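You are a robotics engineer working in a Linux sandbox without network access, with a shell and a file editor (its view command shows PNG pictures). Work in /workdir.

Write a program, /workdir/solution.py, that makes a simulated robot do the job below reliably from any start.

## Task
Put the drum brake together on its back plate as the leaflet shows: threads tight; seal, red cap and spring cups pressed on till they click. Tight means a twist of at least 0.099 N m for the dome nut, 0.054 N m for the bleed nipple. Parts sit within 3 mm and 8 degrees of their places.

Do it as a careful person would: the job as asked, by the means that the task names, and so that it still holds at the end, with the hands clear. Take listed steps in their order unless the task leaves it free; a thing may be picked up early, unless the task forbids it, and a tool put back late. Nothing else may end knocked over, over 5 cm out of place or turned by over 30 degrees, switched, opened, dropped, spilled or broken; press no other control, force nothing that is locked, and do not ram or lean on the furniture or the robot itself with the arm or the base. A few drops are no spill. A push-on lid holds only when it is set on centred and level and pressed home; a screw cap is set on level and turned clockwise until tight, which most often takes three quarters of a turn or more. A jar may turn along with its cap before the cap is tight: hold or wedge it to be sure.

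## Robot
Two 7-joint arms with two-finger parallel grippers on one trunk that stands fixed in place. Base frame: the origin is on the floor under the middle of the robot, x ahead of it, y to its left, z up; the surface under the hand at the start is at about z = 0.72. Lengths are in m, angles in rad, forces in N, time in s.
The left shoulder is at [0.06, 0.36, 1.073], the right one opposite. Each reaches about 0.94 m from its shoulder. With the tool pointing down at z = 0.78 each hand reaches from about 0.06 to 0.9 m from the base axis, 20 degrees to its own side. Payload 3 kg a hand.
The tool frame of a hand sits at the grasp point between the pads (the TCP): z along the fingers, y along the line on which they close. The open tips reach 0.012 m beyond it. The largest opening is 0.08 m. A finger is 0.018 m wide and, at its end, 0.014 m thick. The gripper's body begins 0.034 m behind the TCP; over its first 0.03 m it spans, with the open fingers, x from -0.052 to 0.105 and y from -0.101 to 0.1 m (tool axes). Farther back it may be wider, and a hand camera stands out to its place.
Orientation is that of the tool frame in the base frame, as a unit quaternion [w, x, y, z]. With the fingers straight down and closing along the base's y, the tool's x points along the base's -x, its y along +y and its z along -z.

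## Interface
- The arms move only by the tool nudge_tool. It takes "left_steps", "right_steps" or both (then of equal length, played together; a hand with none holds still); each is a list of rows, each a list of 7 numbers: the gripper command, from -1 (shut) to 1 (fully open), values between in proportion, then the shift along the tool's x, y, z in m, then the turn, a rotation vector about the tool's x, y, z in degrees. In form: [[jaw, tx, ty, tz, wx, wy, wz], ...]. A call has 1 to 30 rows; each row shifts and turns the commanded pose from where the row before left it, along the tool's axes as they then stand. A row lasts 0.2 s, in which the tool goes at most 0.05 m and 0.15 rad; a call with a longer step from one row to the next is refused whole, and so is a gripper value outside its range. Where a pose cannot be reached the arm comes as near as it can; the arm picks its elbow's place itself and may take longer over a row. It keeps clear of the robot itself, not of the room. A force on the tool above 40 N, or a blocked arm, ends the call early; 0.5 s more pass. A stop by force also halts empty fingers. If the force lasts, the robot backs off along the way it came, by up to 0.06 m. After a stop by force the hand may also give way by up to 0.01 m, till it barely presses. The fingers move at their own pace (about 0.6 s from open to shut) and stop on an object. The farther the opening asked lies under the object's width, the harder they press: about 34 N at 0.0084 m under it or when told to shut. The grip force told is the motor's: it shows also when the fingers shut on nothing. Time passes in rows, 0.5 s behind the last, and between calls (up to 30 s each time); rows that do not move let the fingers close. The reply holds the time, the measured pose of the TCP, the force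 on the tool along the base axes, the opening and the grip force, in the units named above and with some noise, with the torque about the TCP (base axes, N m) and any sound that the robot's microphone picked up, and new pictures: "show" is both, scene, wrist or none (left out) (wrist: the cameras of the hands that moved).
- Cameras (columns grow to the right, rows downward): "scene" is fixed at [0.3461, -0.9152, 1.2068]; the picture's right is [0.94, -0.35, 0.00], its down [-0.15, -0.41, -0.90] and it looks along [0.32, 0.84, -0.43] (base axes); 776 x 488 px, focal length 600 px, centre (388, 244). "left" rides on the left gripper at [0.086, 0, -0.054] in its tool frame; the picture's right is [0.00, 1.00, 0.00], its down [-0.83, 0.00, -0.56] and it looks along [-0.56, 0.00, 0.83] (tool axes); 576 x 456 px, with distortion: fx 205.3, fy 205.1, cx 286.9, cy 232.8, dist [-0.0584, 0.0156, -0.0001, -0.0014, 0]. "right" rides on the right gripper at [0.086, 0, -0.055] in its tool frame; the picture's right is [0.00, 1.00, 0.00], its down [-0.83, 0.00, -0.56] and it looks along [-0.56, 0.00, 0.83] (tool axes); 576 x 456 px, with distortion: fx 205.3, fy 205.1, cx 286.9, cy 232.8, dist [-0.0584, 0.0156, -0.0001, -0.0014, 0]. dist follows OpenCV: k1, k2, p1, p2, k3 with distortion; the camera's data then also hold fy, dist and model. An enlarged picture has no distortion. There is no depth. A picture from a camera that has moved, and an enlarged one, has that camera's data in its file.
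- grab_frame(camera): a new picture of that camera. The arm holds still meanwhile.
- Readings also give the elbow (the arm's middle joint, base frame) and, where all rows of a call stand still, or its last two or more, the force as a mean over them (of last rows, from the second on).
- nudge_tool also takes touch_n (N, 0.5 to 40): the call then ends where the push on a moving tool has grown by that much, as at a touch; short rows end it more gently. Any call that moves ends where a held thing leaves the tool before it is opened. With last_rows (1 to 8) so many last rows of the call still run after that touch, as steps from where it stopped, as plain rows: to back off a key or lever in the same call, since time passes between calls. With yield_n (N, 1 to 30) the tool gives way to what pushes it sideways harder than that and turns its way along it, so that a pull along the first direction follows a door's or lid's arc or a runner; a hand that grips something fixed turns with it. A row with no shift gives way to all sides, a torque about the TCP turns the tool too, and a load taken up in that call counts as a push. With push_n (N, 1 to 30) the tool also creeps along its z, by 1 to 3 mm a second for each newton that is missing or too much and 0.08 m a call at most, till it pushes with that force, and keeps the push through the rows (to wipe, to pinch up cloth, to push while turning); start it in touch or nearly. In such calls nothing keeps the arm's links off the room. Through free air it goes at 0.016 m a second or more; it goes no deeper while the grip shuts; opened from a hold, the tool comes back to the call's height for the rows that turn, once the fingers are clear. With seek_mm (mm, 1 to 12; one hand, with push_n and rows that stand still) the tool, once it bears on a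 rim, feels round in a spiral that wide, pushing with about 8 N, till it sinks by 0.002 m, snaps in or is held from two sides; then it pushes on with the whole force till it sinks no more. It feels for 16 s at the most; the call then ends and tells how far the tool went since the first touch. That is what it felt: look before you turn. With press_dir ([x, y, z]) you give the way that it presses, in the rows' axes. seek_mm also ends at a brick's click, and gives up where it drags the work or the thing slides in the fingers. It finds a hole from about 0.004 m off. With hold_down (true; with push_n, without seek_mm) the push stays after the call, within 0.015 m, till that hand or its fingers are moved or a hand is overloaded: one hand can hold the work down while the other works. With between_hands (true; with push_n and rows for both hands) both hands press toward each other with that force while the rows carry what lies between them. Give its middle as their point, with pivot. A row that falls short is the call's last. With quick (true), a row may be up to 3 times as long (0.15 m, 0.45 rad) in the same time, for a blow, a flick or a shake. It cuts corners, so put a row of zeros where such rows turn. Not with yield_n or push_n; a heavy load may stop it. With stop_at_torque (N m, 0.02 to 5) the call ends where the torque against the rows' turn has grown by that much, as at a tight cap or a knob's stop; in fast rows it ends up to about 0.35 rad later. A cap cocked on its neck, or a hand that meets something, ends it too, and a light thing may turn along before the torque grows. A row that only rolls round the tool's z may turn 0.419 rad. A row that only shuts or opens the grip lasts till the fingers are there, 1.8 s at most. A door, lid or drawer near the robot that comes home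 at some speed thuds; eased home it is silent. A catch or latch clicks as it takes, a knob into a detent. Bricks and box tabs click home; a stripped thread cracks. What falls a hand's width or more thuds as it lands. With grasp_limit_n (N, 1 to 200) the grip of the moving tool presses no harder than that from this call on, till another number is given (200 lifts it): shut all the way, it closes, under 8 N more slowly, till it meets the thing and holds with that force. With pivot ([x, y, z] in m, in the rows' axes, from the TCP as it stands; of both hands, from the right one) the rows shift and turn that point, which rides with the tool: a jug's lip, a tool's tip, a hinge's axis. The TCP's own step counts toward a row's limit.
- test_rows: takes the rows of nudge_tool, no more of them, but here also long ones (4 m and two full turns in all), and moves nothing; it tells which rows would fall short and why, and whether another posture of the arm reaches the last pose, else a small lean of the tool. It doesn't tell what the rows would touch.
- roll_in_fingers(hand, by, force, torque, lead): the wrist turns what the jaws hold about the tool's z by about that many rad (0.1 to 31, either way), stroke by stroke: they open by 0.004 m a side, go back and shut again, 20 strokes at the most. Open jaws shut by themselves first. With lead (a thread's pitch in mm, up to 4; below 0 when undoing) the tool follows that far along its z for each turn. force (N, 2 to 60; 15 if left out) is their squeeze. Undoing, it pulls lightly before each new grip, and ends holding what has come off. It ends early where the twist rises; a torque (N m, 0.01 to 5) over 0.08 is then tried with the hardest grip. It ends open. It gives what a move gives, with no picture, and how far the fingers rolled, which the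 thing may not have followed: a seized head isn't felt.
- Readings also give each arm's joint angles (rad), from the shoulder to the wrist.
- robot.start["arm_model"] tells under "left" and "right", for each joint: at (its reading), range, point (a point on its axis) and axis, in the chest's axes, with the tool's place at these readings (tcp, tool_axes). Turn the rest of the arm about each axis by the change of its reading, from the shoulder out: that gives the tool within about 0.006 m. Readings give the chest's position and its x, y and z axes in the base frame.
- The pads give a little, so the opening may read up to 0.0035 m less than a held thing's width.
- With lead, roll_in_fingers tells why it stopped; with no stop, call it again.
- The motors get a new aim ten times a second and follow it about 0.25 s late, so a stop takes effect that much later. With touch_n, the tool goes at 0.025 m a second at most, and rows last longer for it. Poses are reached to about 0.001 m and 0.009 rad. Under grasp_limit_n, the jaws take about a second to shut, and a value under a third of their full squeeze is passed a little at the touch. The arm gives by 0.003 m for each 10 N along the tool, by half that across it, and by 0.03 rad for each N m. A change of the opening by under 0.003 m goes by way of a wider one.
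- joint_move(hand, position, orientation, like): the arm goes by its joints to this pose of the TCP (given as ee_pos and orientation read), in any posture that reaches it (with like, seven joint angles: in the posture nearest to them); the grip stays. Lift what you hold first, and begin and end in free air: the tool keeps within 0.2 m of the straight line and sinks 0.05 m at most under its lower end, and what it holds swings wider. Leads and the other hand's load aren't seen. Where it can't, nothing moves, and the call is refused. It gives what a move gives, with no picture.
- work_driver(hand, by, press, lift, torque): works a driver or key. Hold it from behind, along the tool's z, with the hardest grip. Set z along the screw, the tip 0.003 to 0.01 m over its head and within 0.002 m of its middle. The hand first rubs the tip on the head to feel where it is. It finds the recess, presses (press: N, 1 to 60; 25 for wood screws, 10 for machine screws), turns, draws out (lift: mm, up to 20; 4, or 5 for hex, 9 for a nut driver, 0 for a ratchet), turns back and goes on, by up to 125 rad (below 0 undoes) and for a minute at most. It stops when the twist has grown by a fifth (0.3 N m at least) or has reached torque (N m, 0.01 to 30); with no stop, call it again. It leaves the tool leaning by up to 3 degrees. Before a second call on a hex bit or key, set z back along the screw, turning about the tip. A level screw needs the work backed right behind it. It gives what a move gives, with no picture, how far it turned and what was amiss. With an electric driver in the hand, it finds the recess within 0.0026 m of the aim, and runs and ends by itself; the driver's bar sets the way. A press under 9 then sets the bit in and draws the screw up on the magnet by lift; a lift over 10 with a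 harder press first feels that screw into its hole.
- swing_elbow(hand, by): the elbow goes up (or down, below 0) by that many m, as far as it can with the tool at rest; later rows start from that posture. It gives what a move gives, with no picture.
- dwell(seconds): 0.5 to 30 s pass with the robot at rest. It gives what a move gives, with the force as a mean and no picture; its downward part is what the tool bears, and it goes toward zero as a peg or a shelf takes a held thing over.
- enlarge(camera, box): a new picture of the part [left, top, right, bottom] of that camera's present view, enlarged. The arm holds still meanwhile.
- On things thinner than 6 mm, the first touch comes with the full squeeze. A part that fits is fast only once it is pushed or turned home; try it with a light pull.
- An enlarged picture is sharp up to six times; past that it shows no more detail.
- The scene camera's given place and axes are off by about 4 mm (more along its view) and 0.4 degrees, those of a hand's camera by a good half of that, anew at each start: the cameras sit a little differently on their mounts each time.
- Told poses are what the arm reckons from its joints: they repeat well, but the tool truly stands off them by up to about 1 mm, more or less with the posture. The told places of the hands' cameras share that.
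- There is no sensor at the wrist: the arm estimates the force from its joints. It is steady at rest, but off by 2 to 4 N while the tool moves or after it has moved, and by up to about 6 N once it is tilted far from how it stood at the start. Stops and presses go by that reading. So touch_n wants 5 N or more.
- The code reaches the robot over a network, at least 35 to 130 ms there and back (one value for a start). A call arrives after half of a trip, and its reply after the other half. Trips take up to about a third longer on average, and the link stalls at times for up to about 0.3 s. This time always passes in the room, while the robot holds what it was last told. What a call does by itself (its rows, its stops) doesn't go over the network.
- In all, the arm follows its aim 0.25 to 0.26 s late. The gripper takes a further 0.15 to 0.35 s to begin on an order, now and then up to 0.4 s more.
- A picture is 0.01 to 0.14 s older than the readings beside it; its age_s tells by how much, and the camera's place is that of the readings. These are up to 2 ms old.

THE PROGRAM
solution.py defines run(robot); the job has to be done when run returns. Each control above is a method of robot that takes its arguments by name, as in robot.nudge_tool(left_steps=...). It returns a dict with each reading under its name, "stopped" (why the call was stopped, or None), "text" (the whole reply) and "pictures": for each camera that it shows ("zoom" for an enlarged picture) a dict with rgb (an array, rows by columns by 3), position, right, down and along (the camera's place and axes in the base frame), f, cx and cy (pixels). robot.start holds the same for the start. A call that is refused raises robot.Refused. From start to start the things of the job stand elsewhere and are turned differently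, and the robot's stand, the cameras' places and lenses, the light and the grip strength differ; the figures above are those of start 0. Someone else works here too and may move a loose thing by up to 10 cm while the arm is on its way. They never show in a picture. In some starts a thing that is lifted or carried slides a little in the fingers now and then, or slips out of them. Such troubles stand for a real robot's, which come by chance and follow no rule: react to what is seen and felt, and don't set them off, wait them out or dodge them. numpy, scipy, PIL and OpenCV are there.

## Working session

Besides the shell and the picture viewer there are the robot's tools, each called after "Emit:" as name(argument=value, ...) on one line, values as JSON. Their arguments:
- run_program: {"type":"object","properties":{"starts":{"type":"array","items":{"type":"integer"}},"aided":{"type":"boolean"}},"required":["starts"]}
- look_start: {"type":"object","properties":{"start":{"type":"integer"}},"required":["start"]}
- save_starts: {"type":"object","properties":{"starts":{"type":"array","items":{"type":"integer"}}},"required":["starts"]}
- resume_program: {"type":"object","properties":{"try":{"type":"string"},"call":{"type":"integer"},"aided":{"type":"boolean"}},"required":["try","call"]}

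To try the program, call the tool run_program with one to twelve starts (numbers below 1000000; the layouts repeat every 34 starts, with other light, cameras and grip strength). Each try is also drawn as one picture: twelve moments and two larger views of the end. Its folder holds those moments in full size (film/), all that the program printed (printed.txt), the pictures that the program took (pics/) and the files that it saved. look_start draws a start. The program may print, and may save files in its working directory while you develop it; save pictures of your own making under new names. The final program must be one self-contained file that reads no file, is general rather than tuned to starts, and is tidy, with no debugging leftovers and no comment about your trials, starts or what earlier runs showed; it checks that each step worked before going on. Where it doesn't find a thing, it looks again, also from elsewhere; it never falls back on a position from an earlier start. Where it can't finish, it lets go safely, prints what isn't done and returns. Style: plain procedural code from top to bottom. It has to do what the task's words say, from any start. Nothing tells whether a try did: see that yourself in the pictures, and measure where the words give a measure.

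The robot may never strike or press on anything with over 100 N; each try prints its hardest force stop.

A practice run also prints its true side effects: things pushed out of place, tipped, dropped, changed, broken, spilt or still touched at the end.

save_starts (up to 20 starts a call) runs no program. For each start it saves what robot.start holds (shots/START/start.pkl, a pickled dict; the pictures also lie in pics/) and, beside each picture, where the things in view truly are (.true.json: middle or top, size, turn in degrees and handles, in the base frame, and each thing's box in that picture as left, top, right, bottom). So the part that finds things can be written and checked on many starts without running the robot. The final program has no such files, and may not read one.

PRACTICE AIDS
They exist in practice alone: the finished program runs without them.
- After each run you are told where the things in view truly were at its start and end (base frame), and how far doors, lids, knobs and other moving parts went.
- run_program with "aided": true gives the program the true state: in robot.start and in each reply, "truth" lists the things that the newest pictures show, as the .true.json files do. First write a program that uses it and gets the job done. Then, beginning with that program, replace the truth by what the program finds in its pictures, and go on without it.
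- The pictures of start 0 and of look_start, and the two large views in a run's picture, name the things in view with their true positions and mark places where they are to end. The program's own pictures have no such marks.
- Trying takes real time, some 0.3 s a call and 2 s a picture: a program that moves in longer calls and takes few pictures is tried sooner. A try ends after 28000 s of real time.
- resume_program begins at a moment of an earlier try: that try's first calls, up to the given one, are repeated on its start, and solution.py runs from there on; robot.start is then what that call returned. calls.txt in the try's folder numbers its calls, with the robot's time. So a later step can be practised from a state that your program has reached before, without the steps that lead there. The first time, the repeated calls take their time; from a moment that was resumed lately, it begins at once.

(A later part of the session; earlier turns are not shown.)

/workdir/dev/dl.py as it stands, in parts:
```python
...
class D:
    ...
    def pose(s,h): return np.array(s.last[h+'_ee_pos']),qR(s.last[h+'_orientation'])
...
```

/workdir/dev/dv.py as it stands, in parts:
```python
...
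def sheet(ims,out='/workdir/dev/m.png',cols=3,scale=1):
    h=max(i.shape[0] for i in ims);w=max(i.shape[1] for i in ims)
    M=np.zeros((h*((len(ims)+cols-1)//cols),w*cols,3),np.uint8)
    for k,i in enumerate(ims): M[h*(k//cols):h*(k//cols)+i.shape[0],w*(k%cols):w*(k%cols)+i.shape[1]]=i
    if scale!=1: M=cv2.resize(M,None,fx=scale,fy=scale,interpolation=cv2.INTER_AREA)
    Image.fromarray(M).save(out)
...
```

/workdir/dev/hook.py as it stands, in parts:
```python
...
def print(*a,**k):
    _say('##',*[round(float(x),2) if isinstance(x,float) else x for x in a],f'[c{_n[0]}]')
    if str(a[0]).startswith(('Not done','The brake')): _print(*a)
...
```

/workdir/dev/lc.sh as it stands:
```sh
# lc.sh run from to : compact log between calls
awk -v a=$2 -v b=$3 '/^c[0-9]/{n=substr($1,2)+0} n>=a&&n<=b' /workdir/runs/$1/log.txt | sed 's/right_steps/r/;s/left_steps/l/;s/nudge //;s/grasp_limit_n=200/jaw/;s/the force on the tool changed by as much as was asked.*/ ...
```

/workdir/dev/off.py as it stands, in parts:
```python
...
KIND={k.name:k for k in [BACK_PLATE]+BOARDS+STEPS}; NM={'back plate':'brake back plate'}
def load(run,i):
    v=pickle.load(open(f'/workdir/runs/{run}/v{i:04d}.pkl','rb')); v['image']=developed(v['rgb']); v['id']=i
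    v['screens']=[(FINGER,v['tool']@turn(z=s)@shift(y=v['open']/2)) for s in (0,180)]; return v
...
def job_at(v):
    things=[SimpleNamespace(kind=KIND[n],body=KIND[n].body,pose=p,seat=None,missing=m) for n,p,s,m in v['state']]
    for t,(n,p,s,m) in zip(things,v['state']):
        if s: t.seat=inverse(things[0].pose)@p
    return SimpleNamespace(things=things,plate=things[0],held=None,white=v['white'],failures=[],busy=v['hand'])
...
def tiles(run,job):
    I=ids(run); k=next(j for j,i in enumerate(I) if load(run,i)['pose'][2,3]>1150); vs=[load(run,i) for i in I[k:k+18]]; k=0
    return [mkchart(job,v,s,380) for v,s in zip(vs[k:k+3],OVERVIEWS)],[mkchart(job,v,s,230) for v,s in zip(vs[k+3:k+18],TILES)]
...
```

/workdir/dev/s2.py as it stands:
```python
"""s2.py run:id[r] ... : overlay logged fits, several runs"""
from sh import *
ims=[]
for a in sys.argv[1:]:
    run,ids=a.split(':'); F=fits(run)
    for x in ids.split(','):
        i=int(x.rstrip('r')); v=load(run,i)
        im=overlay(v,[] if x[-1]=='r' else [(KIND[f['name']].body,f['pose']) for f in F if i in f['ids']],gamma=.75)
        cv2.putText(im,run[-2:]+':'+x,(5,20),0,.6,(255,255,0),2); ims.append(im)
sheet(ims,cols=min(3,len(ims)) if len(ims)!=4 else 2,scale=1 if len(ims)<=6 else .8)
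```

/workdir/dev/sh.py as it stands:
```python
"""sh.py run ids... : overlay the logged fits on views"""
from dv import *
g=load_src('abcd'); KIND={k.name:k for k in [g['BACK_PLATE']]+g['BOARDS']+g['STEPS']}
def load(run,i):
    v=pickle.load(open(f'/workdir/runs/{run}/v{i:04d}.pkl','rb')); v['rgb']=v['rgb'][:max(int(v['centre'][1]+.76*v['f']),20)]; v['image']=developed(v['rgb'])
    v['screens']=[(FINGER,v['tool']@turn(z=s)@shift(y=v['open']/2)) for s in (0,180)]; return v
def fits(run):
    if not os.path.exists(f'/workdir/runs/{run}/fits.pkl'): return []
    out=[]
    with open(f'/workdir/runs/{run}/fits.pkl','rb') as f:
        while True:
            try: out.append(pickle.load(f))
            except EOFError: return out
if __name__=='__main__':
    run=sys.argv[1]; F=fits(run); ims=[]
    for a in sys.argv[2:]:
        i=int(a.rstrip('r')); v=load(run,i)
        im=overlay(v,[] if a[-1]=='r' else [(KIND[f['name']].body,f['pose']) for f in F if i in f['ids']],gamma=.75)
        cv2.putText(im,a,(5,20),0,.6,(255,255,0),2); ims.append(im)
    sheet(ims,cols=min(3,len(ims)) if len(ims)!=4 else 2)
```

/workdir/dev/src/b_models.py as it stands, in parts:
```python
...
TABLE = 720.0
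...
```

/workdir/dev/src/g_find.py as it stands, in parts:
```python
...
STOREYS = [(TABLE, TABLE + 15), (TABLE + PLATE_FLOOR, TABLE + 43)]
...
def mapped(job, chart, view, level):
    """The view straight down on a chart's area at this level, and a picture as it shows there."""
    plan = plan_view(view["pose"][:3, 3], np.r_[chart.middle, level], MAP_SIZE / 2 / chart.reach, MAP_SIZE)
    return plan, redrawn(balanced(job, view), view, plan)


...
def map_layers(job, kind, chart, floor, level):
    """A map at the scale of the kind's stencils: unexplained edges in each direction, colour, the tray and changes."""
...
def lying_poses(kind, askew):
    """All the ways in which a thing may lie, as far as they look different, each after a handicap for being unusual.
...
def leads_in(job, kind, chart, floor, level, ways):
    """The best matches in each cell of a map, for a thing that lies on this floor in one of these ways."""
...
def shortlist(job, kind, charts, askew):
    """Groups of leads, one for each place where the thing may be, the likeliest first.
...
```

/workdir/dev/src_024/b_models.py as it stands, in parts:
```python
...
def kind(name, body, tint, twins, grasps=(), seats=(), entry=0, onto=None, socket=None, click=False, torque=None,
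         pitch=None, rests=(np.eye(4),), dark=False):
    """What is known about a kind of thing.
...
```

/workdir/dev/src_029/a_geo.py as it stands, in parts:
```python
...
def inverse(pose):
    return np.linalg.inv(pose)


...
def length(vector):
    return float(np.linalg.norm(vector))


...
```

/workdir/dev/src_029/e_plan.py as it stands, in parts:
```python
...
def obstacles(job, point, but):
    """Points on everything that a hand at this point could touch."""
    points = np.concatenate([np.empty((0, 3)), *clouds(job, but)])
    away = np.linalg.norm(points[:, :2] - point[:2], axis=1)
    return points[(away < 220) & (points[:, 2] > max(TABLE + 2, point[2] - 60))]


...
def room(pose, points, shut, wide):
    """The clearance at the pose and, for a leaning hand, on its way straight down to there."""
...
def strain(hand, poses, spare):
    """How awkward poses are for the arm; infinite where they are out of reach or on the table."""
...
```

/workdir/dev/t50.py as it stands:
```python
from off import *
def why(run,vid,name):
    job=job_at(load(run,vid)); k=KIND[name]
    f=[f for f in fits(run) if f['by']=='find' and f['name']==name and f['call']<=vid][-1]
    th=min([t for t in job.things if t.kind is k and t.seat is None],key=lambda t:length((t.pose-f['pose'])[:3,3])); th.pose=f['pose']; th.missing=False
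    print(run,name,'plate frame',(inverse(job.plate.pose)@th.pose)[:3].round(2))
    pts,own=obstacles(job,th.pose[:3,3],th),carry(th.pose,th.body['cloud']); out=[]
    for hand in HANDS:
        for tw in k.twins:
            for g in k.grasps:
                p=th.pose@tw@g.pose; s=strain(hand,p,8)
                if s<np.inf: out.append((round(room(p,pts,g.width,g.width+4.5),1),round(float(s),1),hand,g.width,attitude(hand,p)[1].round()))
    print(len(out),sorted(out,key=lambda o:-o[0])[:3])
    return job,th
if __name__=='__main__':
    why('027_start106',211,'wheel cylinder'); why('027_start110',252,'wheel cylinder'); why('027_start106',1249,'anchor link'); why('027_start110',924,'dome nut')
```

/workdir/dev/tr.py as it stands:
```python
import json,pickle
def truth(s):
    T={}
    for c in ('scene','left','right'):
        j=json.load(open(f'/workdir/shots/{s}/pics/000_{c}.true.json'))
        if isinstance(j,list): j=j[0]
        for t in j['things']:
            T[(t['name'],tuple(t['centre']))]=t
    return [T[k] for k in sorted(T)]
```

```bash
cd /workdir/runs; sed -n '372,440p' 030_start22/log.txt | grep -v swing | cut -c1-170; sed -n '440,613p' 030_start22/log.txt | grep exam | cut -c1-120; cd ../dev; python3 s2.py 030_start22:390,387,410,417,601,627
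```

```text
## == anchor link [ 656. -434.  741.] [c364]
c365 t946 nudge right_steps=1 grasp_limit_n=200 [ 379.  -499.2  999.3] F [1.1 1.6 2.5] w33.9 M0.130 
c366 t952 nudge left_steps=23 [ 380.6  500.8 1001. ] F [-1.3 -1.6 -0.5] w11.5  
c367 t956 nudge right_steps=21 [ 655.3 -433.6  764.8] F [-1.4 -0.7  3.9] w33.9  
   fit anchor link v[368] sight met 0.78 step [-0.02 -0.1   0.52 -0.29  0.    0.08] at [ 655.61 -434.14  741.44] 0.3s
c369 t958 nudge right_steps=2 [ 656.1 -433.8  762.7] F [0.  1.  3.9] w33.9 M0.070 
c370 t959 nudge right_steps=2 [ 655.3 -434.6  760.1] F [-1.4  0.   3.3] w33.9 M0.030 
c371 t960 nudge right_steps=5 touch_n=8 [ 655.2 -434.3  749.4] F [ 0.4 -0.3  3.2] w33.9  
c372 t961 nudge right_steps=1 grasp_limit_n=200 [ 655.2 -434.3  749.4] F [ 0.2 -0.4  3.5] w21.1 M-0.010 
   gripped anchor link right width 22 att 90.0 [ 0.  0. -0.] 52.0 place [-0.18  0.    7.96]
c373 t963 nudge right_steps=6 [ 654.8 -434.2  771.3] F [-0.4  0.5  1.3] w21.1  
   fit anchor link v[374] sight_held met 0.72 step [-0.02  0.11  0.27 -0.05  0.34 -0.01] at [ 654.78 -433.93  763.6 ] 0.1s
   fit anchor link v[374] sight_held met 0.72 step [-0.05  0.69 -0.19  0.28  0.24  0.04] at [ 654.75 -433.35  763.14] 0.1s
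c375 t966 nudge right_steps=21 [ 620.5 -231.5  839.3] F [-0.1  0.3  1.7] w0.0  heard: thud | stopped in row 13 (right hand): the held thing left the tool; the commanded p
## Setback: the anchor link has slipped out. [c375]
c376 t968 nudge right_steps=1 grasp_limit_n=200 [ 621.  -235.3  838.5] F [-0.9  0.   1.1] w6.1 M0.020 
c377 t970 nudge right_steps=7 [ 620.7 -234.9  879.1] F [-1.  -0.5  0.7] w6.1  
c378 t971 nudge right_steps=1 grasp_limit_n=200 [ 620.8 -234.6  878.9] F [-0.5 -0.8  1.5] w80.0 M-0.020 
c379 t978 nudge right_steps=30 [ 620.3 -231.7  844.9] F [-0.6  1.3  3.3] w80.0  
c380 t979 nudge right_steps=4 [ 620.1 -231.3  842.3] F [-0.4 -0.4  3.2] w80.0  
c382 t983 nudge right_steps=16 [ 621.1 -230.3  843.4] F [-1.9  0.5  0. ] w80.0  
   exam anchor link v[381, 383] sure 0.13 at [ 614.4 -217.4  780.4] up [ 0.32  0.11 -0.94] 4.1s
c384 t990 nudge right_steps=12 [ 545.8 -230.3  964.1] F [ 0.5 -0.3  2.4] w80.0  
c386 t1011 nudge right_steps=1 grasp_limit_n=200 [ 545.9 -230.4  964.2] F [ 0.4 -0.1  3.1] w80.0 M0.300 
c387 t1013 nudge right_steps=10 [ 641.  -369.5  838.5] F [-0.1  1.4  2.6] w80.0  
c389 t1017 nudge right_steps=16 [ 641.  -368.2  838.7] F [-0.9 -0.4  1.7] w80.0  
   exam anchor link v[388, 390] sure 0.74 at [ 643.7 -371.9  731.9] up [ 0.   -0.03  1.  ] 4.2s
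#> found anchor link [ 643.7 -371.9  730.9] up [-0.  0.  1.] [c390]
## == anchor link [ 644. -372.  731.] [c390]
## restand? anchor link [c390]
## restood False 0s [c390]
## draw_out anchor link [c390]
c391 t1024 nudge right_steps=1 grasp_limit_n=200 [ 641.  -368.2  838.7] F [-1.1 -0.4  1.9] w0.0 M0.090 
c392 t1026 nudge right_steps=9 [ 644.7 -372.4  753.7] F [-1.4  0.   2.6] w0.0  
c393 t1027 nudge right_steps=2 [ 644.4 -373.1  751.2] F [ 0.7 -0.7  2.6] w0.0 M0.010 
c394 t1028 nudge right_steps=2 [ 644.3 -373.2  748.6] F [-0.9 -0.9  3. ] w0.0 M0.010 
c395 t1029 nudge right_steps=2 [ 644.5 -372.7  746.4] F [0.9 0.2 3.5] w0.0 M0.020 
c396 t1030 nudge right_steps=9 touch_n=5 [ 644.4 -372.8  745.4] F [-0.1  0.5  3.7] w0.0  stopped in row 6 (right hand): the force on the tool changed by as much as was as
c397 t1035 nudge right_steps=21 push_n=4 [ 615.3 -372.2  745.6] F [2.2 0.1 3.8] w0.0  
c398 t1037 nudge right_steps=7 [ 614.4 -372.4  765.4] F [-0.6 -0.4  1.1] w0.0  
c399 t1038 nudge right_steps=1 grasp_limit_n=200 [ 614.5 -372.3  765.3] F [-0.8 -0.4  1.4] w80.0 M0.060 
c400 t1043 nudge right_steps=18 [ 623.2 -371.9  838.4] F [-1.1  0.3  1.9] w80.0  
c402 t1046 nudge right_steps=16 [ 623.2 -371.7  838.8] F [0.  0.4 2.2] w80.0  
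   exam anchor link v[401, 403] sure 0.86 at [ 617.7 -371.4  731.3] up [ 0.01 -0.01  1.  ] 3.0s
#> found anchor link [ 617.7 -371.4  730.9] up [-0.  0.  1.] [c403]
## restand? anchor link [c403]
## restood False 0s [c403]
## draw_out anchor link [c403]
## Setback: the anchor link cannot be got at. [c403]
c404 t1051 nudge right_steps=1 grasp_limit_n=200 [ 623.3 -371.7  838.8] F [-0.4 -0.4  3.1] w80.0 M-0.110 
c405 t1053 nudge right_steps=7 [ 622.9 -371.6  878.9] F [0.8 0.1 1.4] w80.0  
c406 t1054 nudge right_steps=1 grasp_limit_n=200 [ 623.  -371.5  878.8] F [ 1.  -0.2  1.7] w80.0 M0.120 
c407 t1057 nudge right_steps=16 [ 618.  -371.8  837.9] F [-0.5 -0.3  2.3] w80.0  
c409 t1061 nudge right_steps=16 [ 618.1 -371.7  838.8] F [-1.2  0.8  1. ] w80.0  
   exam anchor link v[408, 410] sure 0.83 at [ 617.5 -371.4  731.6] up [ 0.01 -0.02  1.  ] 2.9s
#> found anchor link [ 617.5 -371.4  730.9] up [-0.  0.  1.] [c410]
## == anchor link [ 617. -371.  731.] [c410]
## restand? anchor link [c410]
## restood False 0s [c410]
## draw_out anchor link [c410]
## Setback: the anchor link cannot be got at. [c410]
c411 t1065 nudge right_steps=1 grasp_limit_n=200 [ 618.1 -371.7  838.9] F [-1.1  1.1  1.2] w80.0 M-0.070 
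c412 t1067 nudge right_steps=7 [ 617.5 -371.2  878.8] F [-1.5 -0.8  2.9] w80.0  
c413 t1068 nudge right_steps=1 grasp_limit_n=200 [ 617.6 -371.2  878.8] F [-1.6 -1.3  2.7] w80.0 M0.090 
c414 t1072 nudge right_steps=16 [ 618.  -371.6  838.1] F [ 1.4 -0.3  2.5] w80.0  
c416 t1076 nudge right_steps=16 [ 617.8 -371.6  839.1] F [ 0.7 -0.2  2. ] w80.0  
   exam anchor link v[415, 417] sure 0.85 at [ 617.6 -371.2  731.4] up [ 0.01 -0.01  1.  ] 2.7s
#> found anchor link [ 617.6 -371.2  730.9] up [-0.  0.  1.] [c417]
## == anchor link [ 618. -371.  731.] [c417]
   exam anchor link v[422, 424] sure 0.47 at [ 614.4 -368.7  738.9] up [-0.1  -0.11  0.99] 4.6s
   exam anchor link v[429, 431] sure 0.00 at [ 617.7 -371.1  730.9] up [ 0.01 -0.01  1.  ] 8.7s
   exam anchor link v[434, 436] sure 0.25 at [ 621.  -487.2  728.9] up [0.01 0.03 1.  ] 9.0s
   exam anchor link v[439, 441] sure 0.49 at [ 594.4 -356.8  754.7] up [-0.9   0.13  0.42] 5.9s
   exam anchor link v[453, 455] sure 0.42 at [ 621.1 -490.4  748.8] up [-0.53 -0.66  0.53] 9.3s
   exam anchor link v[458, 460] sure 0.25 at [ 451.7 -364.2  755.7] up [ 0.79 -0.61  0.08] 9.2s
   exam anchor link v[463, 465] sure 0.16 at [ 719.9 -182.5  743.8] up [-0.42  0.78  0.46] 9.0s
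   exam anchor link v[468, 470] sure 0.25 at [ 718.8 -144.6  750.4] up [-0.68  0.54  0.49] 8.0s
   exam anchor link v[509, 511] sure 0.26 at [ 728.9 -164.7  733.3] up [0.18 0.92 0.35] 8.2s
   exam anchor link v[514, 516] sure 0.32 at [ 643.1 -142.3  752.9] up [ 0.83 -0.35  0.43] 9.7s
   exam anchor link v[519, 521] sure 0.41 at [ 599.2 -356.7  744.6] up [-0.88  0.25  0.41] 7.5s
   exam anchor link v[524, 526] sure 0.30 at [ 694.3 -176.5  760.3] up [-0.86  0.38  0.33] 7.8s
   exam anchor link v[529, 531] sure 0.32 at [ 732.6 -104.9  753.9] up [0.83 0.54 0.17] 8.7s
   exam anchor link v[534, 536] sure 0.28 at [536.   16.  786.1] up [-0.6   0.57  0.56] 9.0s
   exam anchor link v[588, 591] sure 0.79 at [ 617.7 -371.1  731. ] up [ 0.01 -0.02  1.  ] 4.4s
   exam anchor link v[598, 601] sure 0.84 at [ 617.5 -371.3  731.2] up [ 0.01 -0.01  1.  ] 2.9s
   exam anchor link v[607, 610] sure 0.41 at [ 614.2 -368.8  739. ] up [-0.08 -0.12  0.99] 4.2s
   exam anchor link v[617, 620] sure 0.24 at [ 621.4 -487.3  729.4] up [ 0.02 -0.15  0.99] 8.2s
   exam anchor link v[624, 627] sure 0.85 at [ 617.5 -371.3  731.3] up [ 0.01 -0.01  1.  ] 4.2sTraceback (most recent call last):
  File "/workdir/dev/s2.py", line 7, in <module>
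    i=int(x.rstrip('r')); v=load(run,i)
                            ~~~~^^^^^^^
  File "/workdir/dev/sh.py", line 5, in load
    v=pickle.load(open(f'/workdir/runs/{run}/v{i:04d}.pkl','rb')); v['rgb']=v['rgb'][:max(int(v['centre'][1]+.76*v['f']),20)]; v['image']=developed(v['rgb'])
                  ~~~~^^^^^^^^^^^^^^^^^^^^^^^^^^^^^^^^^^^^^^^^^^
FileNotFoundError: [Errno 2] No such file or directory: '/workdir/runs/030_start22/v0387.pkl'
```

View /workdir/dev/m.png

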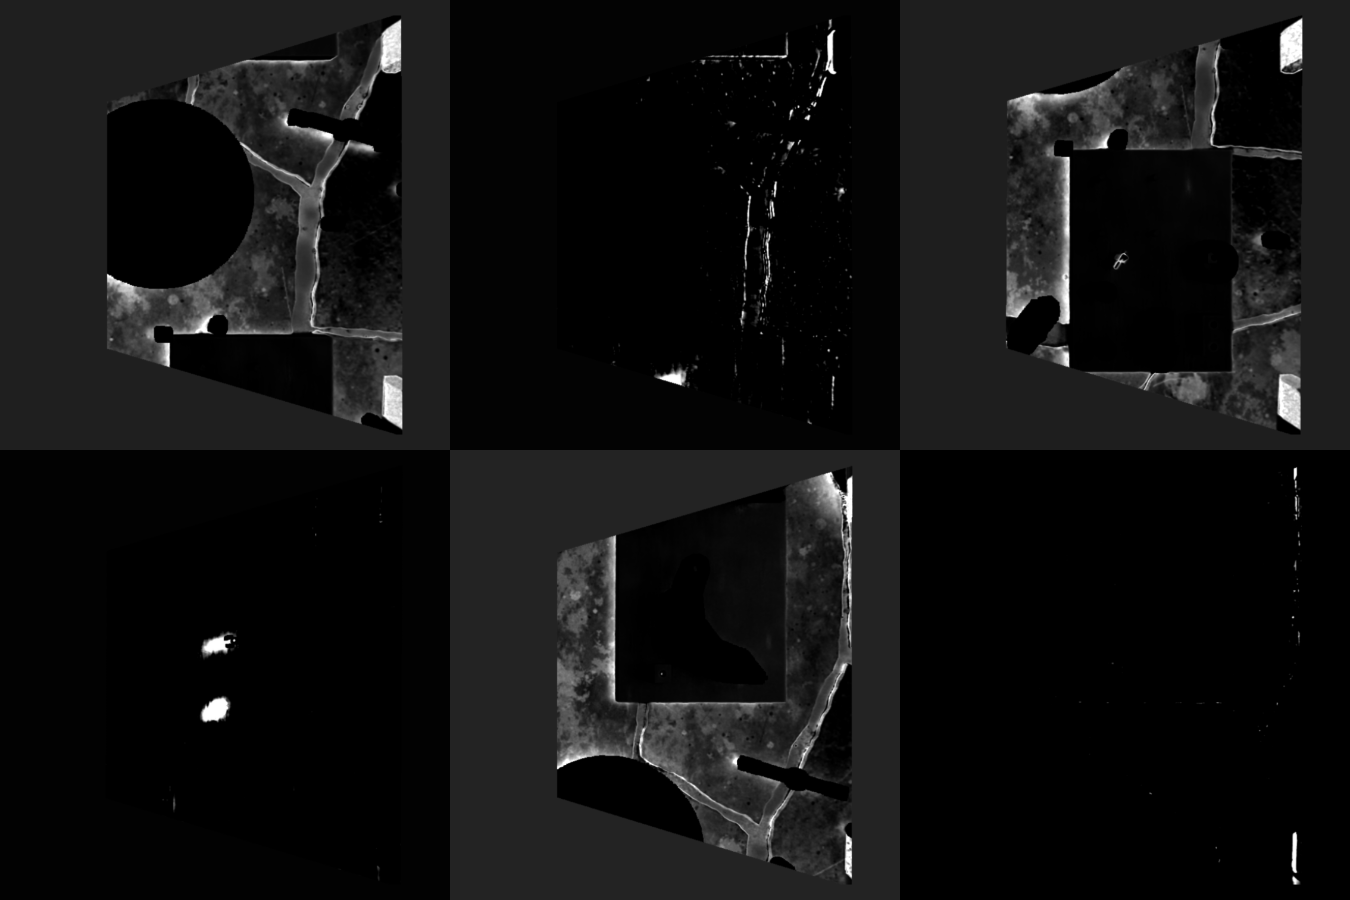

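```bash
cd /workdir/dev; python3 s2.py 030_start22:390,388,410,424,431,441; cat > t63.py <<'E'
from t50 import *
job,th=why('030_start22',390,'anchor link')
b=job.things[1]; print(b.pose[:3,3],(inverse(b.pose)@th.pose)[:3].round(2))
pts=obstacles(job,th.pose[:3,3],th)
for g in th.kind.grasps:
    p=th.pose@g.pose
    if p[2,2]<-.99:
        print(g.cost,p[:3,3].round(1),round(room(p,pts,g.width,g.width+4.5),2),round(room(p,pts,g.width,g.width+12),2), strain('right',p,8))
E
python3 t63.py
```

```text
030_start22 anchor link plate frame [[  1.     0.09   0.01 322.31]
 [ -0.09   1.     0.   -36.89]
 [ -0.01  -0.     1.     6.54]]
108 [(np.float64(0.4), 2.9, 'right', 22, array([-0.,  0.,  0.])), (np.float64(0.4), 0.3, 'right', 22, array([ 0., -0.,  0.])), (np.float64(0.4), 0.3, 'right', 22, array([ 0., -0.,  0.]))]
[ 654.84 -350.12  720.96] [[  1.    -0.    -0.    21.77]
 [  0.     1.     0.01 -10.94]
 [  0.    -0.01   1.    10.08]]
0.0 [ 643.7 -371.9  738.9] 0.0 0.0 2.8714325247055057
1.0 [ 643.7 -371.9  741.7] 0.0 0.0 2.871432524705309
2.0 [ 643.7 -371.9  742.4] 0.38 0.35 2.8714325247052606
0.0 [ 643.7 -371.9  738.9] 0.0 0.0 0.26066052981972954
1.0 [ 643.7 -371.9  741.7] 0.0 0.0 0.26066052981975085
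2.0 [ 643.7 -371.9  742.4] 0.38 0.35 0.26066052981975607
```

View /workdir/dev/m.png

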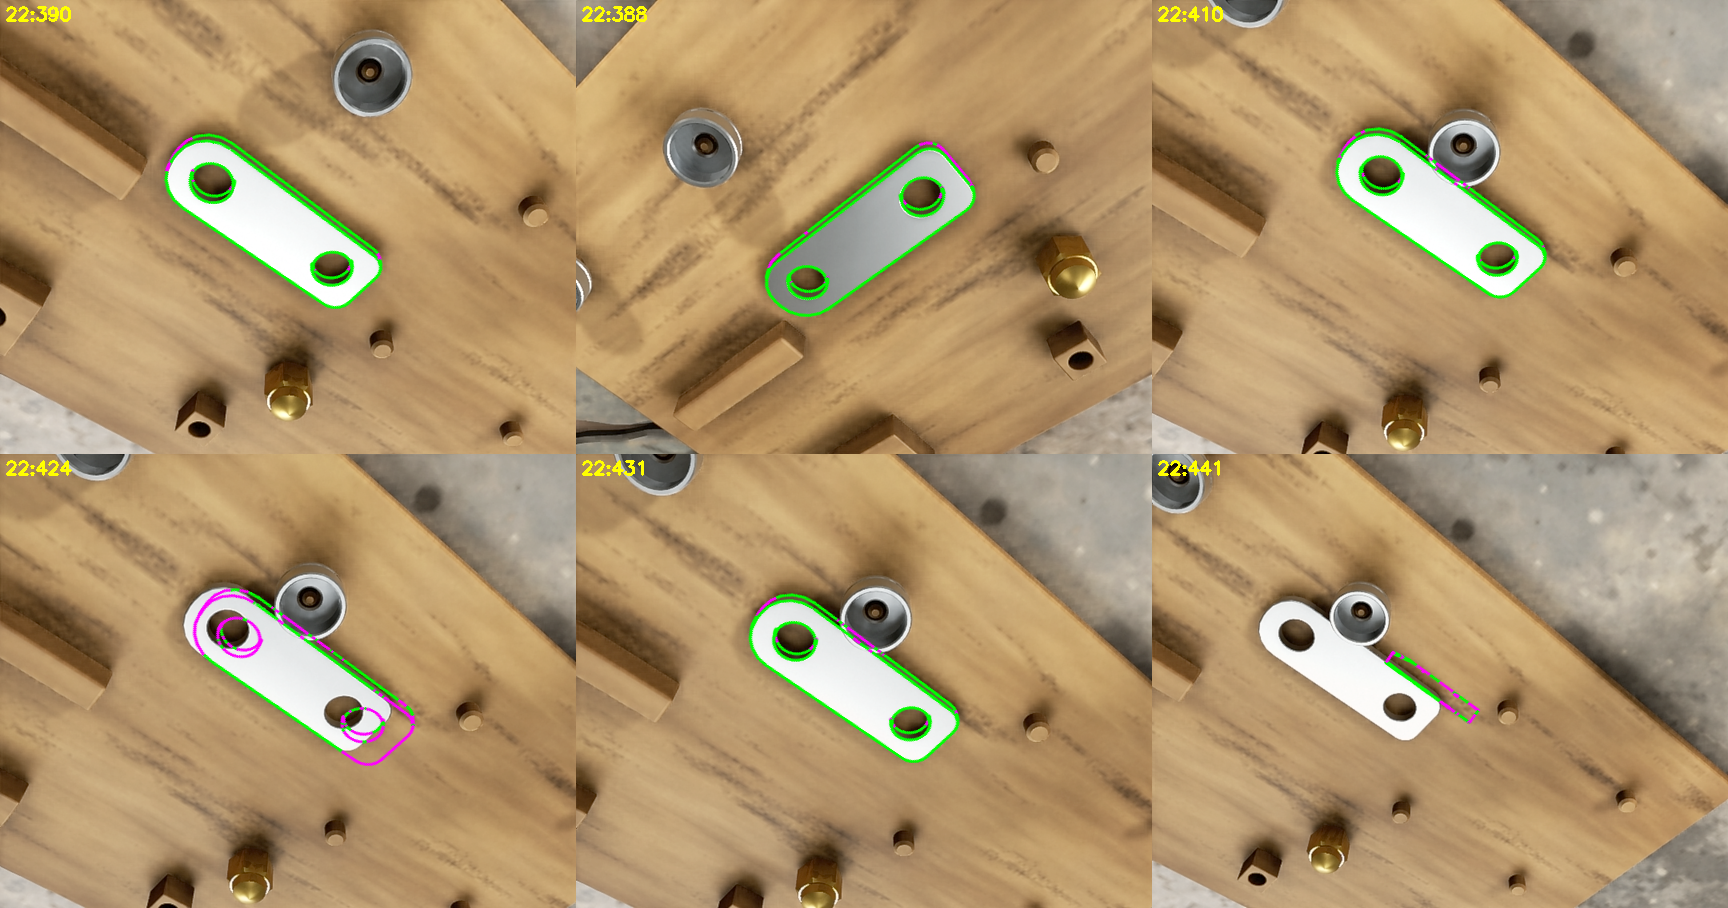

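```bash
cd /workdir/runs; for s in 20 24; do echo "--- $s"; grep -E "exam" 030_start$s/log.txt | cut -c8-100 | head -45; done; echo; grep -E "stopped" 030_start20/log.txt | grep -v "as much as was asked" | cut -c1-300
```

```text
--- 20
 back plate v[49, 51] sure 0.73 at [714.3 -71.7 720.2] up [-0.  0.  1.] 4.1s
 spring board v[55, 57] sure 0.59 at [ 560.5 -379.5  720.6] up [0.   0.01 1.  ] 4.6s
 shoe board v[61, 63] sure 0.70 at [557.8 236.3 720.2] up [0. 0. 1.] 3.7s
 brake shoe v[66, 68] sure 0.76 at [558.2 231.7 742.8] up [ 0.01 -0.01  1.  ] 4.4s
 brake shoe v[71, 73] sure 0.83 at [557.6 323.5 743.4] up [ 0.01  0.   -1.  ] 4.5s
 anchor link v[77, 79] sure 0.83 at [ 562.  -463.   741.1] up [ 0.   -0.01  1.  ] 4.3s
 adjuster strut v[82, 84] sure 0.64 at [545.5 113.8 744.1] up [ 0.05 -0.16  0.99] 14.0s
 wheel cylinder v[89, 91] sure 0.21 at [ 622.5 -517.3  754.7] up [0.31 0.38 0.87] 12.2s
 wheel cylinder v[94, 96] sure 0.21 at [482.7 -96.6 774.2] up [ 0.17 -0.03  0.98] 12.2s
 wheel cylinder v[99, 101] sure 0.19 at [562.3 -32.  736.1] up [-0.31  0.48 -0.82] 11.8s
 wheel cylinder v[104, 106] sure 0.19 at [510.3 -97.6 741.8] up [-0.05 -0.01  1.  ] 12.0s
 wheel cylinder v[109, 111] sure 0.22 at [586.9 -41.3 748.2] up [ 0.05  0.69 -0.72] 12.8s
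 wheel cylinder v[149, 151] sure 0.64 at [ 633.5 -536.1  744.6] up [-0.7  -0.13  0.7 ] 11.9s
 hub seal v[154, 156] sure 0.59 at [536.4 -98.2 726. ] up [-0. -0.  1.] 11.6s
 steady spring v[159, 161] sure 0.67 at [469.6 -93.2 726.6] up [0.01 0.   1.  ] 3.0s
 steady spring v[164, 166] sure 0.61 at [ 491.5 -257.8  735.9] up [-0.   -0.01  1.  ] 9.8s
 dust cap v[169, 171] sure 0.84 at [ 475.5 -376.8  736.2] up [ 0. -0.  1.] 3.7s
 spring cup v[174, 176] sure 0.64 at [ 502.3 -473.4  738.6] up [0. 0. 1.] 7.1s
 spring cup v[179, 181] sure 0.49 at [ 501.5 -411.5  739.2] up [-0.01  0.    1.  ] 11.5s
 spring cup v[185, 187] sure 0.34 at [940.2 467.9 726.2] up [ 0.01 -0.98 -0.21] 10.5s
 spring cup v[190, 192] sure 0.00 at [612.7 219.6 748.6] up [ 0.06  1.   -0.07] 6.7s
 spring cup v[197, 200] sure 0.28 at [ 725.7 -223.4  730. ] up [-0.    0.98 -0.18] 10.1s
 spring cup v[204, 207] sure 0.35 at [ 955.  -224.5  729.6] up [-0.01  0.65  0.76] 10.8s
 spring cup v[248, 250] sure 0.66 at [ 501.6 -411.4  739.1] up [-0.  0.  1.] 8.1s
 dome nut v[253, 255] sure 0.61 at [568.7 -35.5 728.9] up [-0.01 -0.03  1.  ] 13.6s
 dome nut v[258, 260] sure 0.69 at [ 372.8 -128.6  728.7] up [ 0. -0.  1.] 3.9s
 bleed nipple v[263, 265] sure 0.66 at [ 756.9 -340.5  731.4] up [-0. -0.  1.] 3.9s
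 adjuster strut v[789, 791] sure 0.66 at [548.7 116.2 743.2] up [-0.06  0.05  1.  ] 3.7s
--- 24
 back plate v[48, 50] sure 0.69 at [675.4  49.5 720.7] up [-0.  0.  1.] 4.1s
 spring board v[54, 56] sure 0.60 at [ 654.1 -199.2  721. ] up [-0.  0.  1.] 3.9s
 shoe board v[60, 62] sure 0.74 at [634.3 367.3 721. ] up [-0. -0.  1.] 3.7s
 brake shoe v[65, 67] sure 0.79 at [634.1 362.7 743.4] up [0. 0. 1.] 4.5s
 brake shoe v[70, 72] sure 0.80 at [646.7 454.1 743.9] up [ 0.01 -0.   -1.  ] 4.4s
 anchor link v[76, 78] sure 0.74 at [ 655.7 -283.1  740.3] up [-0.    0.01  1.  ] 4.1s
 adjuster strut v[82, 84] sure 0.61 at [569.1 294.9 738.5] up [ 0.01  0.7  -0.72] 13.7s
 wheel cylinder v[89, 91] sure 0.63 at [ 707.5 -353.6  732.2] up [-0.01  0.99  0.11] 12.1s
 hub seal v[94, 96] sure 0.63 at [ 512.5 -111.3  726. ] up [-0.  0.  1.] 12.2s
 steady spring v[99, 101] sure 0.65 at [538.9   5.9 726.6] up [-0.    0.02  1.  ] 3.4s
 steady spring v[105, 107] sure 0.64 at [ 759.4 -234.4  726.8] up [0.   0.01 1.  ] 10.1s
 dust cap v[110, 113] sure 0.77 at [ 389.5 -147.1  727.2] up [0.   0.01 1.  ] 4.1s
 spring cup v[118, 121] sure 0.31 at [864.4 546.  744.1] up [0.11 0.9  0.43] 7.9s
 spring cup v[125, 127] sure 0.61 at [ 595.7 -293.4  738.8] up [ 0. -0.  1.] 11.6s
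 spring cup v[133, 136] sure 0.28 at [860.  547.8 744.3] up [-0.21  0.9  -0.38] 7.6s
 spring cup v[141, 144] sure 0.63 at [ 596.7 -229.9  740.6] up [0. 0. 1.] 11.4s
 dome nut v[148, 151] sure 0.63 at [851.3  11.5 732.5] up [0.   0.01 1.  ] 13.8s
 dome nut v[155, 158] sure 0.55 at [ 583.8 -172.9  740.2] up [ 0.   -0.02  1.  ] 12.6s
 bleed nipple v[164, 167] sure 0.32 at [895.3 529.2 726.8] up [0.39 0.54 0.74] 11.5s
 bleed nipple v[171, 174] sure 0.33 at [872.3 569.7 733.9] up [-0.03  0.72 -0.69] 13.9s
 bleed nipple v[178, 181] sure 0.31 at [894.2 576.5 735.5] up [0.41 0.53 0.75] 12.4s
 bleed nipple v[185, 188] sure 0.31 at [937.8 572.2 739.6] up [0.07 1.   0.06] 10.7s
 bleed nipple v[192, 195] sure 0.32 at [938.6 572.5 738.8] up [0.06 1.   0.05] 8.7s
 bleed nipple v[244, 247] sure 0.33 at [870.8 571.6 731.4] up [ 0.33 -0.31  0.89] 13.6s
 bleed nipple v[251, 254] sure 0.34 at [940.4 569.2 737.6] up [-0.14  0.98 -0.14] 12.7s
 bleed nipple v[258, 260] sure 0.29 at [ 961.3 -247.7  724. ] up [ 0.1   0.98 -0.2 ] 13.3s
 bleed nipple v[265, 268] sure 0.32 at [894.7 529.5 726.8] up [-0.1   0.65  0.75] 11.9s
 bleed nipple v[272, 275] sure 0.35 at [902.3 580.  729.4] up [-0.01  0.71 -0.7 ] 14.6s
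 bleed nipple v[279, 281] sure 0.24 at [ 729.7 -523.5  725.6] up [0.46 0.75 0.49] 13.6s
 bleed nipple v[332, 335] sure 0.33 at [875.6 538.3 731.8] up [ 0.42 -0.26  0.87] 13.1s
 bleed nipple v[339, 342] sure 0.33 at [892.9 526.9 730.7] up [0.13 0.01 0.99] 12.9s
 bleed nipple v[346, 349] sure 0.32 at [874.9 570.5 728.5] up [ 0.47 -0.29 -0.83] 13.0s
 bleed nipple v[353, 356] sure 0.30 at [941.4 568.5 737.3] up [-0.08  0.99 -0.11] 13.9s
 bleed nipple v[361, 364] sure 0.32 at [ 962.1 -246.1  727.6] up [ 0.36  0.65 -0.67] 12.9s
 bleed nipple v[370, 373] sure 0.33 at [899.3 580.4 731.2] up [ 0.49  0.48 -0.73] 13.2s
 bleed nipple v[378, 381] sure 0.20 at [ 729.5 -515.3  728.7] up [0.47 0.87 0.18] 12.9s
 bleed nipple v[385, 388] sure 0.23 at [ 721.2 -515.4  728.1] up [0.16 0.98 0.12] 13.1s
 bleed nipple v[392, 395] sure 0.55 at [ 656.7 -364.8  727.5] up [-0.    1.    0.01] 12.7s
 wheel cylinder v[442, 444] sure 0.57 at [ 731.1 -365.9  732.3] up [-0.01  0.99  0.11] 4.9s
 steady spring v[992, 994] sure 0.68 at [657.3 109.3 766.8] up [0.01 0.02 1.  ] 5.6s

c784 t1875 nudge left_steps=18 [549.9 106.7 860.4] F [-0.3 -2.6 -1.6] w0.0  stopped in row 7 (left hand): the held thing left the tool; the commanded pose is now the measured one
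c798 t1900 nudge left_steps=1 grasp_limit_n=200 [547.4 115.9 762.3] F [ 0.9 -1.8 -1.1] w3.6 M0.000 stops so far: 1, the hardest at 40 N | stopped in row 1 (left hand): the force on the tool passed its limit at 40 N (the readings are from after the stop); the commanded pose is now the measured one
```

```bash
cd /workdir/dev; sh lc.sh 030_start21 678 705 150; echo; sh lc.sh 030_start24 974 1000 150; echo; sh lc.sh 030_start23 155 166 150;  sh lc.sh 030_start23 198 222 150
```

```text
c678 t1463 r=6 [674.1 -276.5 766.9] F [0.1 -1.5 -2.6] w12.2 
 fit steady spring v[679] sight_held met 0.58 step [-0.09 0.18 0.33 0.77 0.64 0.63] at [674.92 -274.25 758.12]
 fit steady spring v[679] sight_held met 0.62 step [0.21 0.74 -0.17 0.51 0.84 -0.32] at [675.22 -273.68 757.61]
c680 t1468 r=23 [575.9 4.3 805.1] F [1.3 -0.6 0.2] w12.2 
 fit steady spring v[681] sight_held met 0.66 step [-0.24 -0.05 0.2 -0.99 0.74 0.44] at [573.54 5.09 796.19]
 fit steady spring v[681] sight_held met 0.67 step [-0.69 0.05 -0.14 -0.3 0.45 0.01] at [573.09 5.19 795.85]
 fit back plate v[681, 682] sight_plate met 0.60 step [-0.31 0.3 0.57 0.1 0.89 0.06] at [635.3 -14.34 721.37]
c683 t1470 r=2 [576.2 4.3 803.4] F [0.7 -0.7 -0.4] w12.2 M-0.140 
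c684 t1471 r=2 [575.4 4.3 801.] F [1.4 -1.4 -1.3] w12.2 M0.040 
c685 t1472 r=2 [575.6 4.5 798.] F [1.7 -0.4 -0.2] w12.2 M0.080 
c686 t1473 r=1 [575.5 4.5 796.8] F [1.3 0.2 -0.1] w12.2 M-0.030 
c687 t1478 r=24 touch_n=6 [575.4 5.5 773.8] F [0.5 -1.3 -0.2] w12.2 
c688 t1480 r=1 jaw [575.7 4.8 772.8] F [0.7 -0.3 -1.] w19.2 M-0.140 
c689 t1481 r=5 [575.4 4.9 798.5] F [0.3 1.4 -2.7] w19.2 
 fit back plate v[690, 691] sight_plate met 0.56 step [-0.08 -0.24 0.04 -0.2 -0.02 0.1] at [635.22 -14.58 721.41]
 fit steady spring v[690] check_seat met 0.57 step [2.11 -0.36 -0.66 -0.14 -0.3 1.18] at [574.6 5.95 763.92]
## Setback: the steady spring is not on its seat. [c691]
c692 t1483 r=1 jaw [575.3 4.9 798.2] F [1.1 0.6 -3.] w25.1 M0.100 
c693 t1485 r=7 [575. 4.6 837.7] F [0.8 -0.1 -2.5] w25.1 
c694 t1487 r=1 jaw [574.9 4.6 837.6] F [0.3 -0.9 -2.2] w79.9 M-0.190 
c695 t1493 r=30 [574.7 5.2 844.9] F [2. -0.7 -0.7] w79.9 
c696 t1498 r=18 [574.9 4.7 848.4] F [0.9 1.5 -1.4] w79.9 
c698 t1501 r=16 [574.9 5.9 847.] F [1.7 -0.1 0.4] w79.9 
 exam steady spring v[697, 699] sure 0.71 at [574.5 6. 766.1] up [-0. -0.01 1.]
#> found steady spring [574.5 6. 766.1] up [0. 0. 1.] [c699]
## == steady spring [575. 6. 766.] [c699]
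## == steady spring [670. -318. 736.] [c699]
c700 t1509 r=1 jaw [574.9 5.9 847.] F [0.6 0.1 -0.1] w24.8 M-0.070 
c701 t1513 r=17 [669.7 -319.8 763.5] F [-0.9 -0.4 1.4] w24.8 
 fit steady spring v[702] sight met 0.58 step [0.23 1.31 -1.26 -0.44 0.3 0.05] at [670.38 -317.11 734.66]
c703 t1514 r=2 [669.3 -320.2 760.7] F [0.2 0.6 0.1] w24.8 M0.130 
c704 t1515 r=2 [669.6 -320.1 758.3] F [0.5 -1.2 0.3] w24.8 M0.020 
c705 t1517 r=6 touch_n=8 [669.4 -320.1 743.4] F [0.8 0. -0.3] w24.8 

c974 t2364 l=6 [540.9 4.8 758.7] F [0. 0.9 -0.9] w12.6 
 fit steady spring v[975] sight_held met 0.64 step [0.01 0.03 0.75 0.26 -2.18 0.99] at [538.26 5.12 749.99]
 fit steady spring v[975] sight_held met 0.64 step [1.39 -0. -0.09 0.73 -2.86 -3.08] at [539.64 5.09 749.14]
c976 t2369 l=22 [658.9 105.9 805.] F [-0.8 0.3 0.8] w12.6 
 fit steady spring v[977] sight_held met 0.67 step [0.03 -0.04 0.69 -0.43 -0.41 0.9] at [658.92 108.87 796.33]
 fit steady spring v[977] sight_held met 0.66 step [0.08 -1.72 -0.44 -1.49 -0.75 -0.38] at [658.97 107.19 795.21]
 fit back plate v[977, 978] sight_plate met 0.60 step [0.2 0.65 -0.42 0.46 0.09 0.03] at [658.14 43.71 720.62]
c979 t2371 l=2 [657.8 106.2 802.8] F [0.4 0.9 -0.6] w12.6 M0.090 
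c980 t2372 l=2 [657.8 106.1 800.6] F [-0.1 0.9 0.6] w12.6 M0.090 
c981 t2373 l=2 [659.2 106.6 798.] F [0.5 1.5 0.8] w12.6 M0.000 
c982 t2374 l=2 [658. 105.8 795.6] F [1.4 1.3 1.5] w12.6 M0.020 
c983 t2379 l=24 touch_n=6 [657.7 106.7 775.5] F [-0.1 2.2 2.1] w12.6 stopped in row 22 (left hand): touch
c984 t2380 l=1 jaw [657.7 106.7 775.5] F [0. 2.2 1.8] w18.5 M-0.020 
c985 t2381 l=5 [657.6 106.7 800.] F [1.3 0.9 0.2] w18.5 
 fit back plate v[986, 987] sight_plate met 0.64 step [-0.34 0.22 0.28 0.16 -0.02 -0.06] at [657.8 43.94 720.91]
 fit steady spring v[986] check_seat met 0.62 step [0.05 0.15 -2.79 0.92 -0.58 -0.58] at [657.72 109.62 763.97]
## Setback: the steady spring is not on its seat. [c987]
c988 t2383 l=1 jaw [657.6 106.6 800.2] F [1.4 0.9 0.4] w24.5 M-0.110 
c989 t2385 l=7 [657.1 107. 840.8] F [-0.4 1. 1.3] w24.5 
c990 t2387 l=1 jaw [657.1 107. 840.7] F [-0.4 1. 1.] w79.6 M-0.120 
c991 t2389 l=8 [658. 108.5 846.3] F [-1. 1.4 0.5] w79.6 
c993 t2393 l=16 [657.8 110.6 846.9] F [0. 0.7 0.7] w79.6 
 exam steady spring v[992, 994] sure 0.68 at [657.3 109.3 766.8] up [0.01 0.02 1.]
#> found steady spring [657.3 109.3 766.8] up [-0. -0. 1.] [c994]
## == steady spring [657. 109. 767.] [c994]
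## == steady spring [759. -234. 727.] [c994]
c995 t2400 r=1 jaw [378.6 -499.1 1000.5] F [-1.4 0.5 -0.4] w24.5 M0.120 
c996 t2404 l=19 [378.7 499.2 998.2] F [0.5 1.6 0.3] w79.6 
c997 t2409 r=23 [762.1 -233.7 754.4] F [-3.2 0.7 0.4] w24.5 
 fit steady spring v[998] sight met 0.68 step [0.97 0.18 -0.57 0.21 0.22 -3.95] at [760.37 -234.17 726.35]
c999 t2410 r=2 [763.2 -234.1 751.1] F [-2.7 0.8 0.9] w24.5 M0.130 
c1000 t2412 r=2 [762.5 -234.3 749.4] F [-1.8 -0.3 1.7] w24.5 M0.120 

c155 t629 l=11 [530.6 -83.6 756.4] F [0.4 0.3 2.1] w17.5 
c156 t630 swing by=0.3 [530.7 -83.4 756.5] F [0.2 0. 1.8] w17.5 M0.030 left hand out of reach, approached as far as the arm can: row 1
 fit hub seal v[157] sight met 0.75 step [-0.47 -0.14 -0.02 -0.05 0.1 1.14] at [511.77 -85.68 725.98]
c158 t631 l=2 [530.9 -83.3 755.2] F [0.2 0.3 2.5] w17.5 M0.140 
c159 t632 l=2 [530.4 -83.2 752.2] F [0.2 -0.9 1.7] w17.5 M0.050 
c160 t634 l=6 touch_n=8 [529.9 -82.2 749.] F [0.4 -1.5 2.1] w17.5 left hand out of reach, approached as far as the arm can: row 3 (row 3: joint 1, 2 a
c161 t635 l=1 jaw [529.9 -82.2 749.1] F [0.2 -1.6 2.1] w0.0 M0.190 
## Setback: the grip on the hub seal is not right. [c161]
c162 t636 l=1 jaw [530.3 -82. 748.5] F [0. -1.3 2.6] w6.1 M0.130 
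c163 t638 l=7 [530. -81.7 789.] F [-0.5 0.4 -0.8] w6.1 
c164 t639 l=1 jaw [530. -81.8 788.8] F [-0.4 0.3 -0.1] w80.2 M0.080 
c165 t641 l=5 [512. -86.1 821.] F [-0.5 -1.1 1.8] w80.2 
c166 t642 swing by=0.3 [511.7 -85.9 821.] F [-0.7 -1.3 1.6] w80.2 M0.010 left hand out of reach, approached as far as the arm can: row 1
c199 t691 r=1 jaw [618.4 3.2 789.5] F [-0.2 1.1 -0.4] w38.4 M-0.020 
c200 t696 r=20 [467.7 -399.3 769.6] F [1.3 2.8 1.3] w38.4 
c201 t698 swing by=0.3 [467.6 -399.2 769.6] F [1.4 1.6 0.7] w38.4 M-0.020 right hand out of reach, approached as far as the arm can: row 1
 fit wheel cylinder v[202] sight met 0.11 step [0.48 5.61 0.46 0.06 0.01 -2.58] at [468.59 -393.54 742.46]
## Setback: the wheel cylinder is not where it should be. [c202]
c203 t699 r=1 jaw [467.6 -399.1 769.6] F [0.9 1.4 0.3] w44.5 M-0.060 
c204 t701 r=7 [467.5 -398.8 809.9] F [0.9 -1.4 -1.1] w44.5 
c205 t702 r=1 jaw [467.4 -398.8 809.9] F [-0.1 -1.8 -0.8] w80.2 M-0.150 
c206 t709 r=30 [467.6 -399.1 847.3] F [0.8 0.2 -1.1] w80.2 
c207 t710 r=4 [467.8 -399.3 850.1] F [1.2 0.8 0.1] w80.2 
c208 t712 swing by=0.3 [467.8 -398.9 849.8] F [2.4 1.2 0.7] w80.2 M-0.070 right hand out of reach, approached as far as the arm can: row 1
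c210 t716 r=16 [467.7 -398.8 850.6] F [0. -0.8 0.6] w80.2 
c211 t717 swing by=0.3 [467.6 -398.8 850.6] F [-0.1 -0.6 0.7] w80.2 M0.010 right hand out of reach, approached as far as the arm can: row 1
 exam wheel cylinder v[209, 212] sure 0.19 at [461. -389.8 783.2] up [-0.43 -0.73 0.53]
c213 t724 r=9 [394.8 -399.9 965.] F [0.4 1.1 0.] w80.2 
c214 t726 swing by=0.3 [395.1 -399.2 964.7] F [0.4 2.5 -1.3] w80.2 M-0.050 right hand out of reach, approached as far as the arm can: row 1
c216 t751 r=1 jaw [395.1 -399.4 964.7] F [-0.3 2. -1.8] w80.2 M-0.180 
c217 t753 r=11 [376.8 -405.1 839.4] F [1.1 0.9 0.3] w80.2 
c218 t754 swing by=0.3 [376.9 -405.1 839.5] F [1.1 1. -0.1] w80.2 M-0.070 right hand out of reach, approached as far as the arm can: row 1
c220 t758 r=16 [377.1 -404.1 839.5] F [1.3 -1.2 -0.8] w80.2 
c221 t759 swing by=0.3 [377.1 -404. 839.4] F [1.2 0.8 0.3] w80.2 M-0.010 right hand out of reach, approached as far as the arm can: row 1
 exam wheel cylinder v[219, 222] sure 0.63 at [379. -404.6 732.7] up [0.01 0.99 0.11]
#> found wheel cylinder [379. -404.6 732.4] up [-0. 0.99 0.12] [c222]
## == wheel cylinder [379. -405. 732.] [c222]
## restand? wheel cylinder [c222]
```

```bash
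cd /workdir/dev; python3 s2.py 030_start24:164r,185r,392r,258r,378r,395; cat > t64.py <<'E'
from off import *
run='030_start24'; k=KIND['bleed nipple']; job=job_at(load(run,164)); P=np.array([656,-365,727.])
_,ch=tiles(run,job); ways=lying_poses(k,False); ims=[]
for c in ch:
    if abs(c.middle-P[:2]).max()<170:
        L=sorted(leads_in(job,k,c,*STOREYS[0],ways),key=lambda l:-l.score)
        print(c.middle,[(round(l.score,2),l.pose[:2,3].round()) for l in L[:1]],[(round(l.score,2),l.pose[:2,3].round(),l.pose[2,:3].round(1)) for l in L if length(l.pose[:2,3]-P[:2])<12][:2])
        lay=map_layers(job,k,c,TABLE,735); pl,rgb=mapped(job,c,c.view,735)
        if c.middle[0]==620: ims+=[cv2.resize(rgb,(560,560))]+[cv2.resize(cv2.cvtColor(np.uint8(np.clip(x[26:-26,26:-26],0,1)*255),cv2.COLOR_GRAY2RGB),(560,560)) for x in (lay[:8].max(0),lay[8])]
sheet(ims,'/workdir/dev/m2.png',cols=3)
gs=shortlist(job,k,ch,False)
for n,g in enumerate(gs): print(n,round(g[0].score,2),g[0].pose[:2,3].round(),'<<<' if length(g[0].pose[:2,3]-P[:2])<15 else '',end=' | ')
E
python3 t64.py
```

```text
[ 810 -210] [(0.51, array([ 944., -245.]))] []
[ 620 -210] [(0.36, array([752., -79.]))] []
[ 620 -420] [(0.44, array([ 649., -366.]))] [(0.44, array([ 649., -366.]), array([0., 0., 1.])), (0.42, array([ 647., -368.]), array([0., 1., 0.]))]
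[ 810 -420] [(0.45, array([ 723., -520.]))] []
0 1.22 [889. 525.]  | 1 1.11 [868. 567.]  | 2 1.02 [905. 580.]  | 3 1.0 [954. 569.]  | 4 0.99 [944. 571.]  | 5 0.98 [951. 569.]  | 6 0.97 [ 715. -193.]  | 7 0.97 [ 646. -367.] <<< | 8 0.91 [877. 571.]  | 9 0.9 [408. 289.]  | 10 0.89 [ 941. -246.]  | 11 0.87 [725. -67.]  | 12 0.86 [901. 544.]  | 13 0.86 [953. -79.]  | 14 0.85 [844. 527.]  | 15 0.84 [944. -69.]  | 16 0.83 [871. 561.]  | 17 0.83 [406. 143.]  | 18 0.82 [ 722. -521.]  | 19 0.82 [891. 558.]  | 20 0.8 [431. -80.]  | 21 0.8 [ 721. -507.]  | 22 0.8 [ 510. -507.]  | 23 0.79 [822. 354.]  | 24 0.79 [321. 425.]  | 25 0.79 [825. 450.]  | 26 0.77 [592. 167.]  | 27 0.77 [408. 147.]  | 28 0.77 [749. -71.]  | 29 0.76 [ 336. -474.]  | 30 0.76 [425. -69.]  | 31 0.75 [439. -85.]  | 32 0.72 [824. 432.]  | 33 0.71 [405. 111.]  | 34 0.71 [391. -56.]  | 35 0.7 [ 513. -522.]  | 36 0.7 [ 448. -158.]  | 37 0.69 [406. 166.]  | 38 0.66 [410. 414.]  | 39 0.61 [402. 105.]  | 
```

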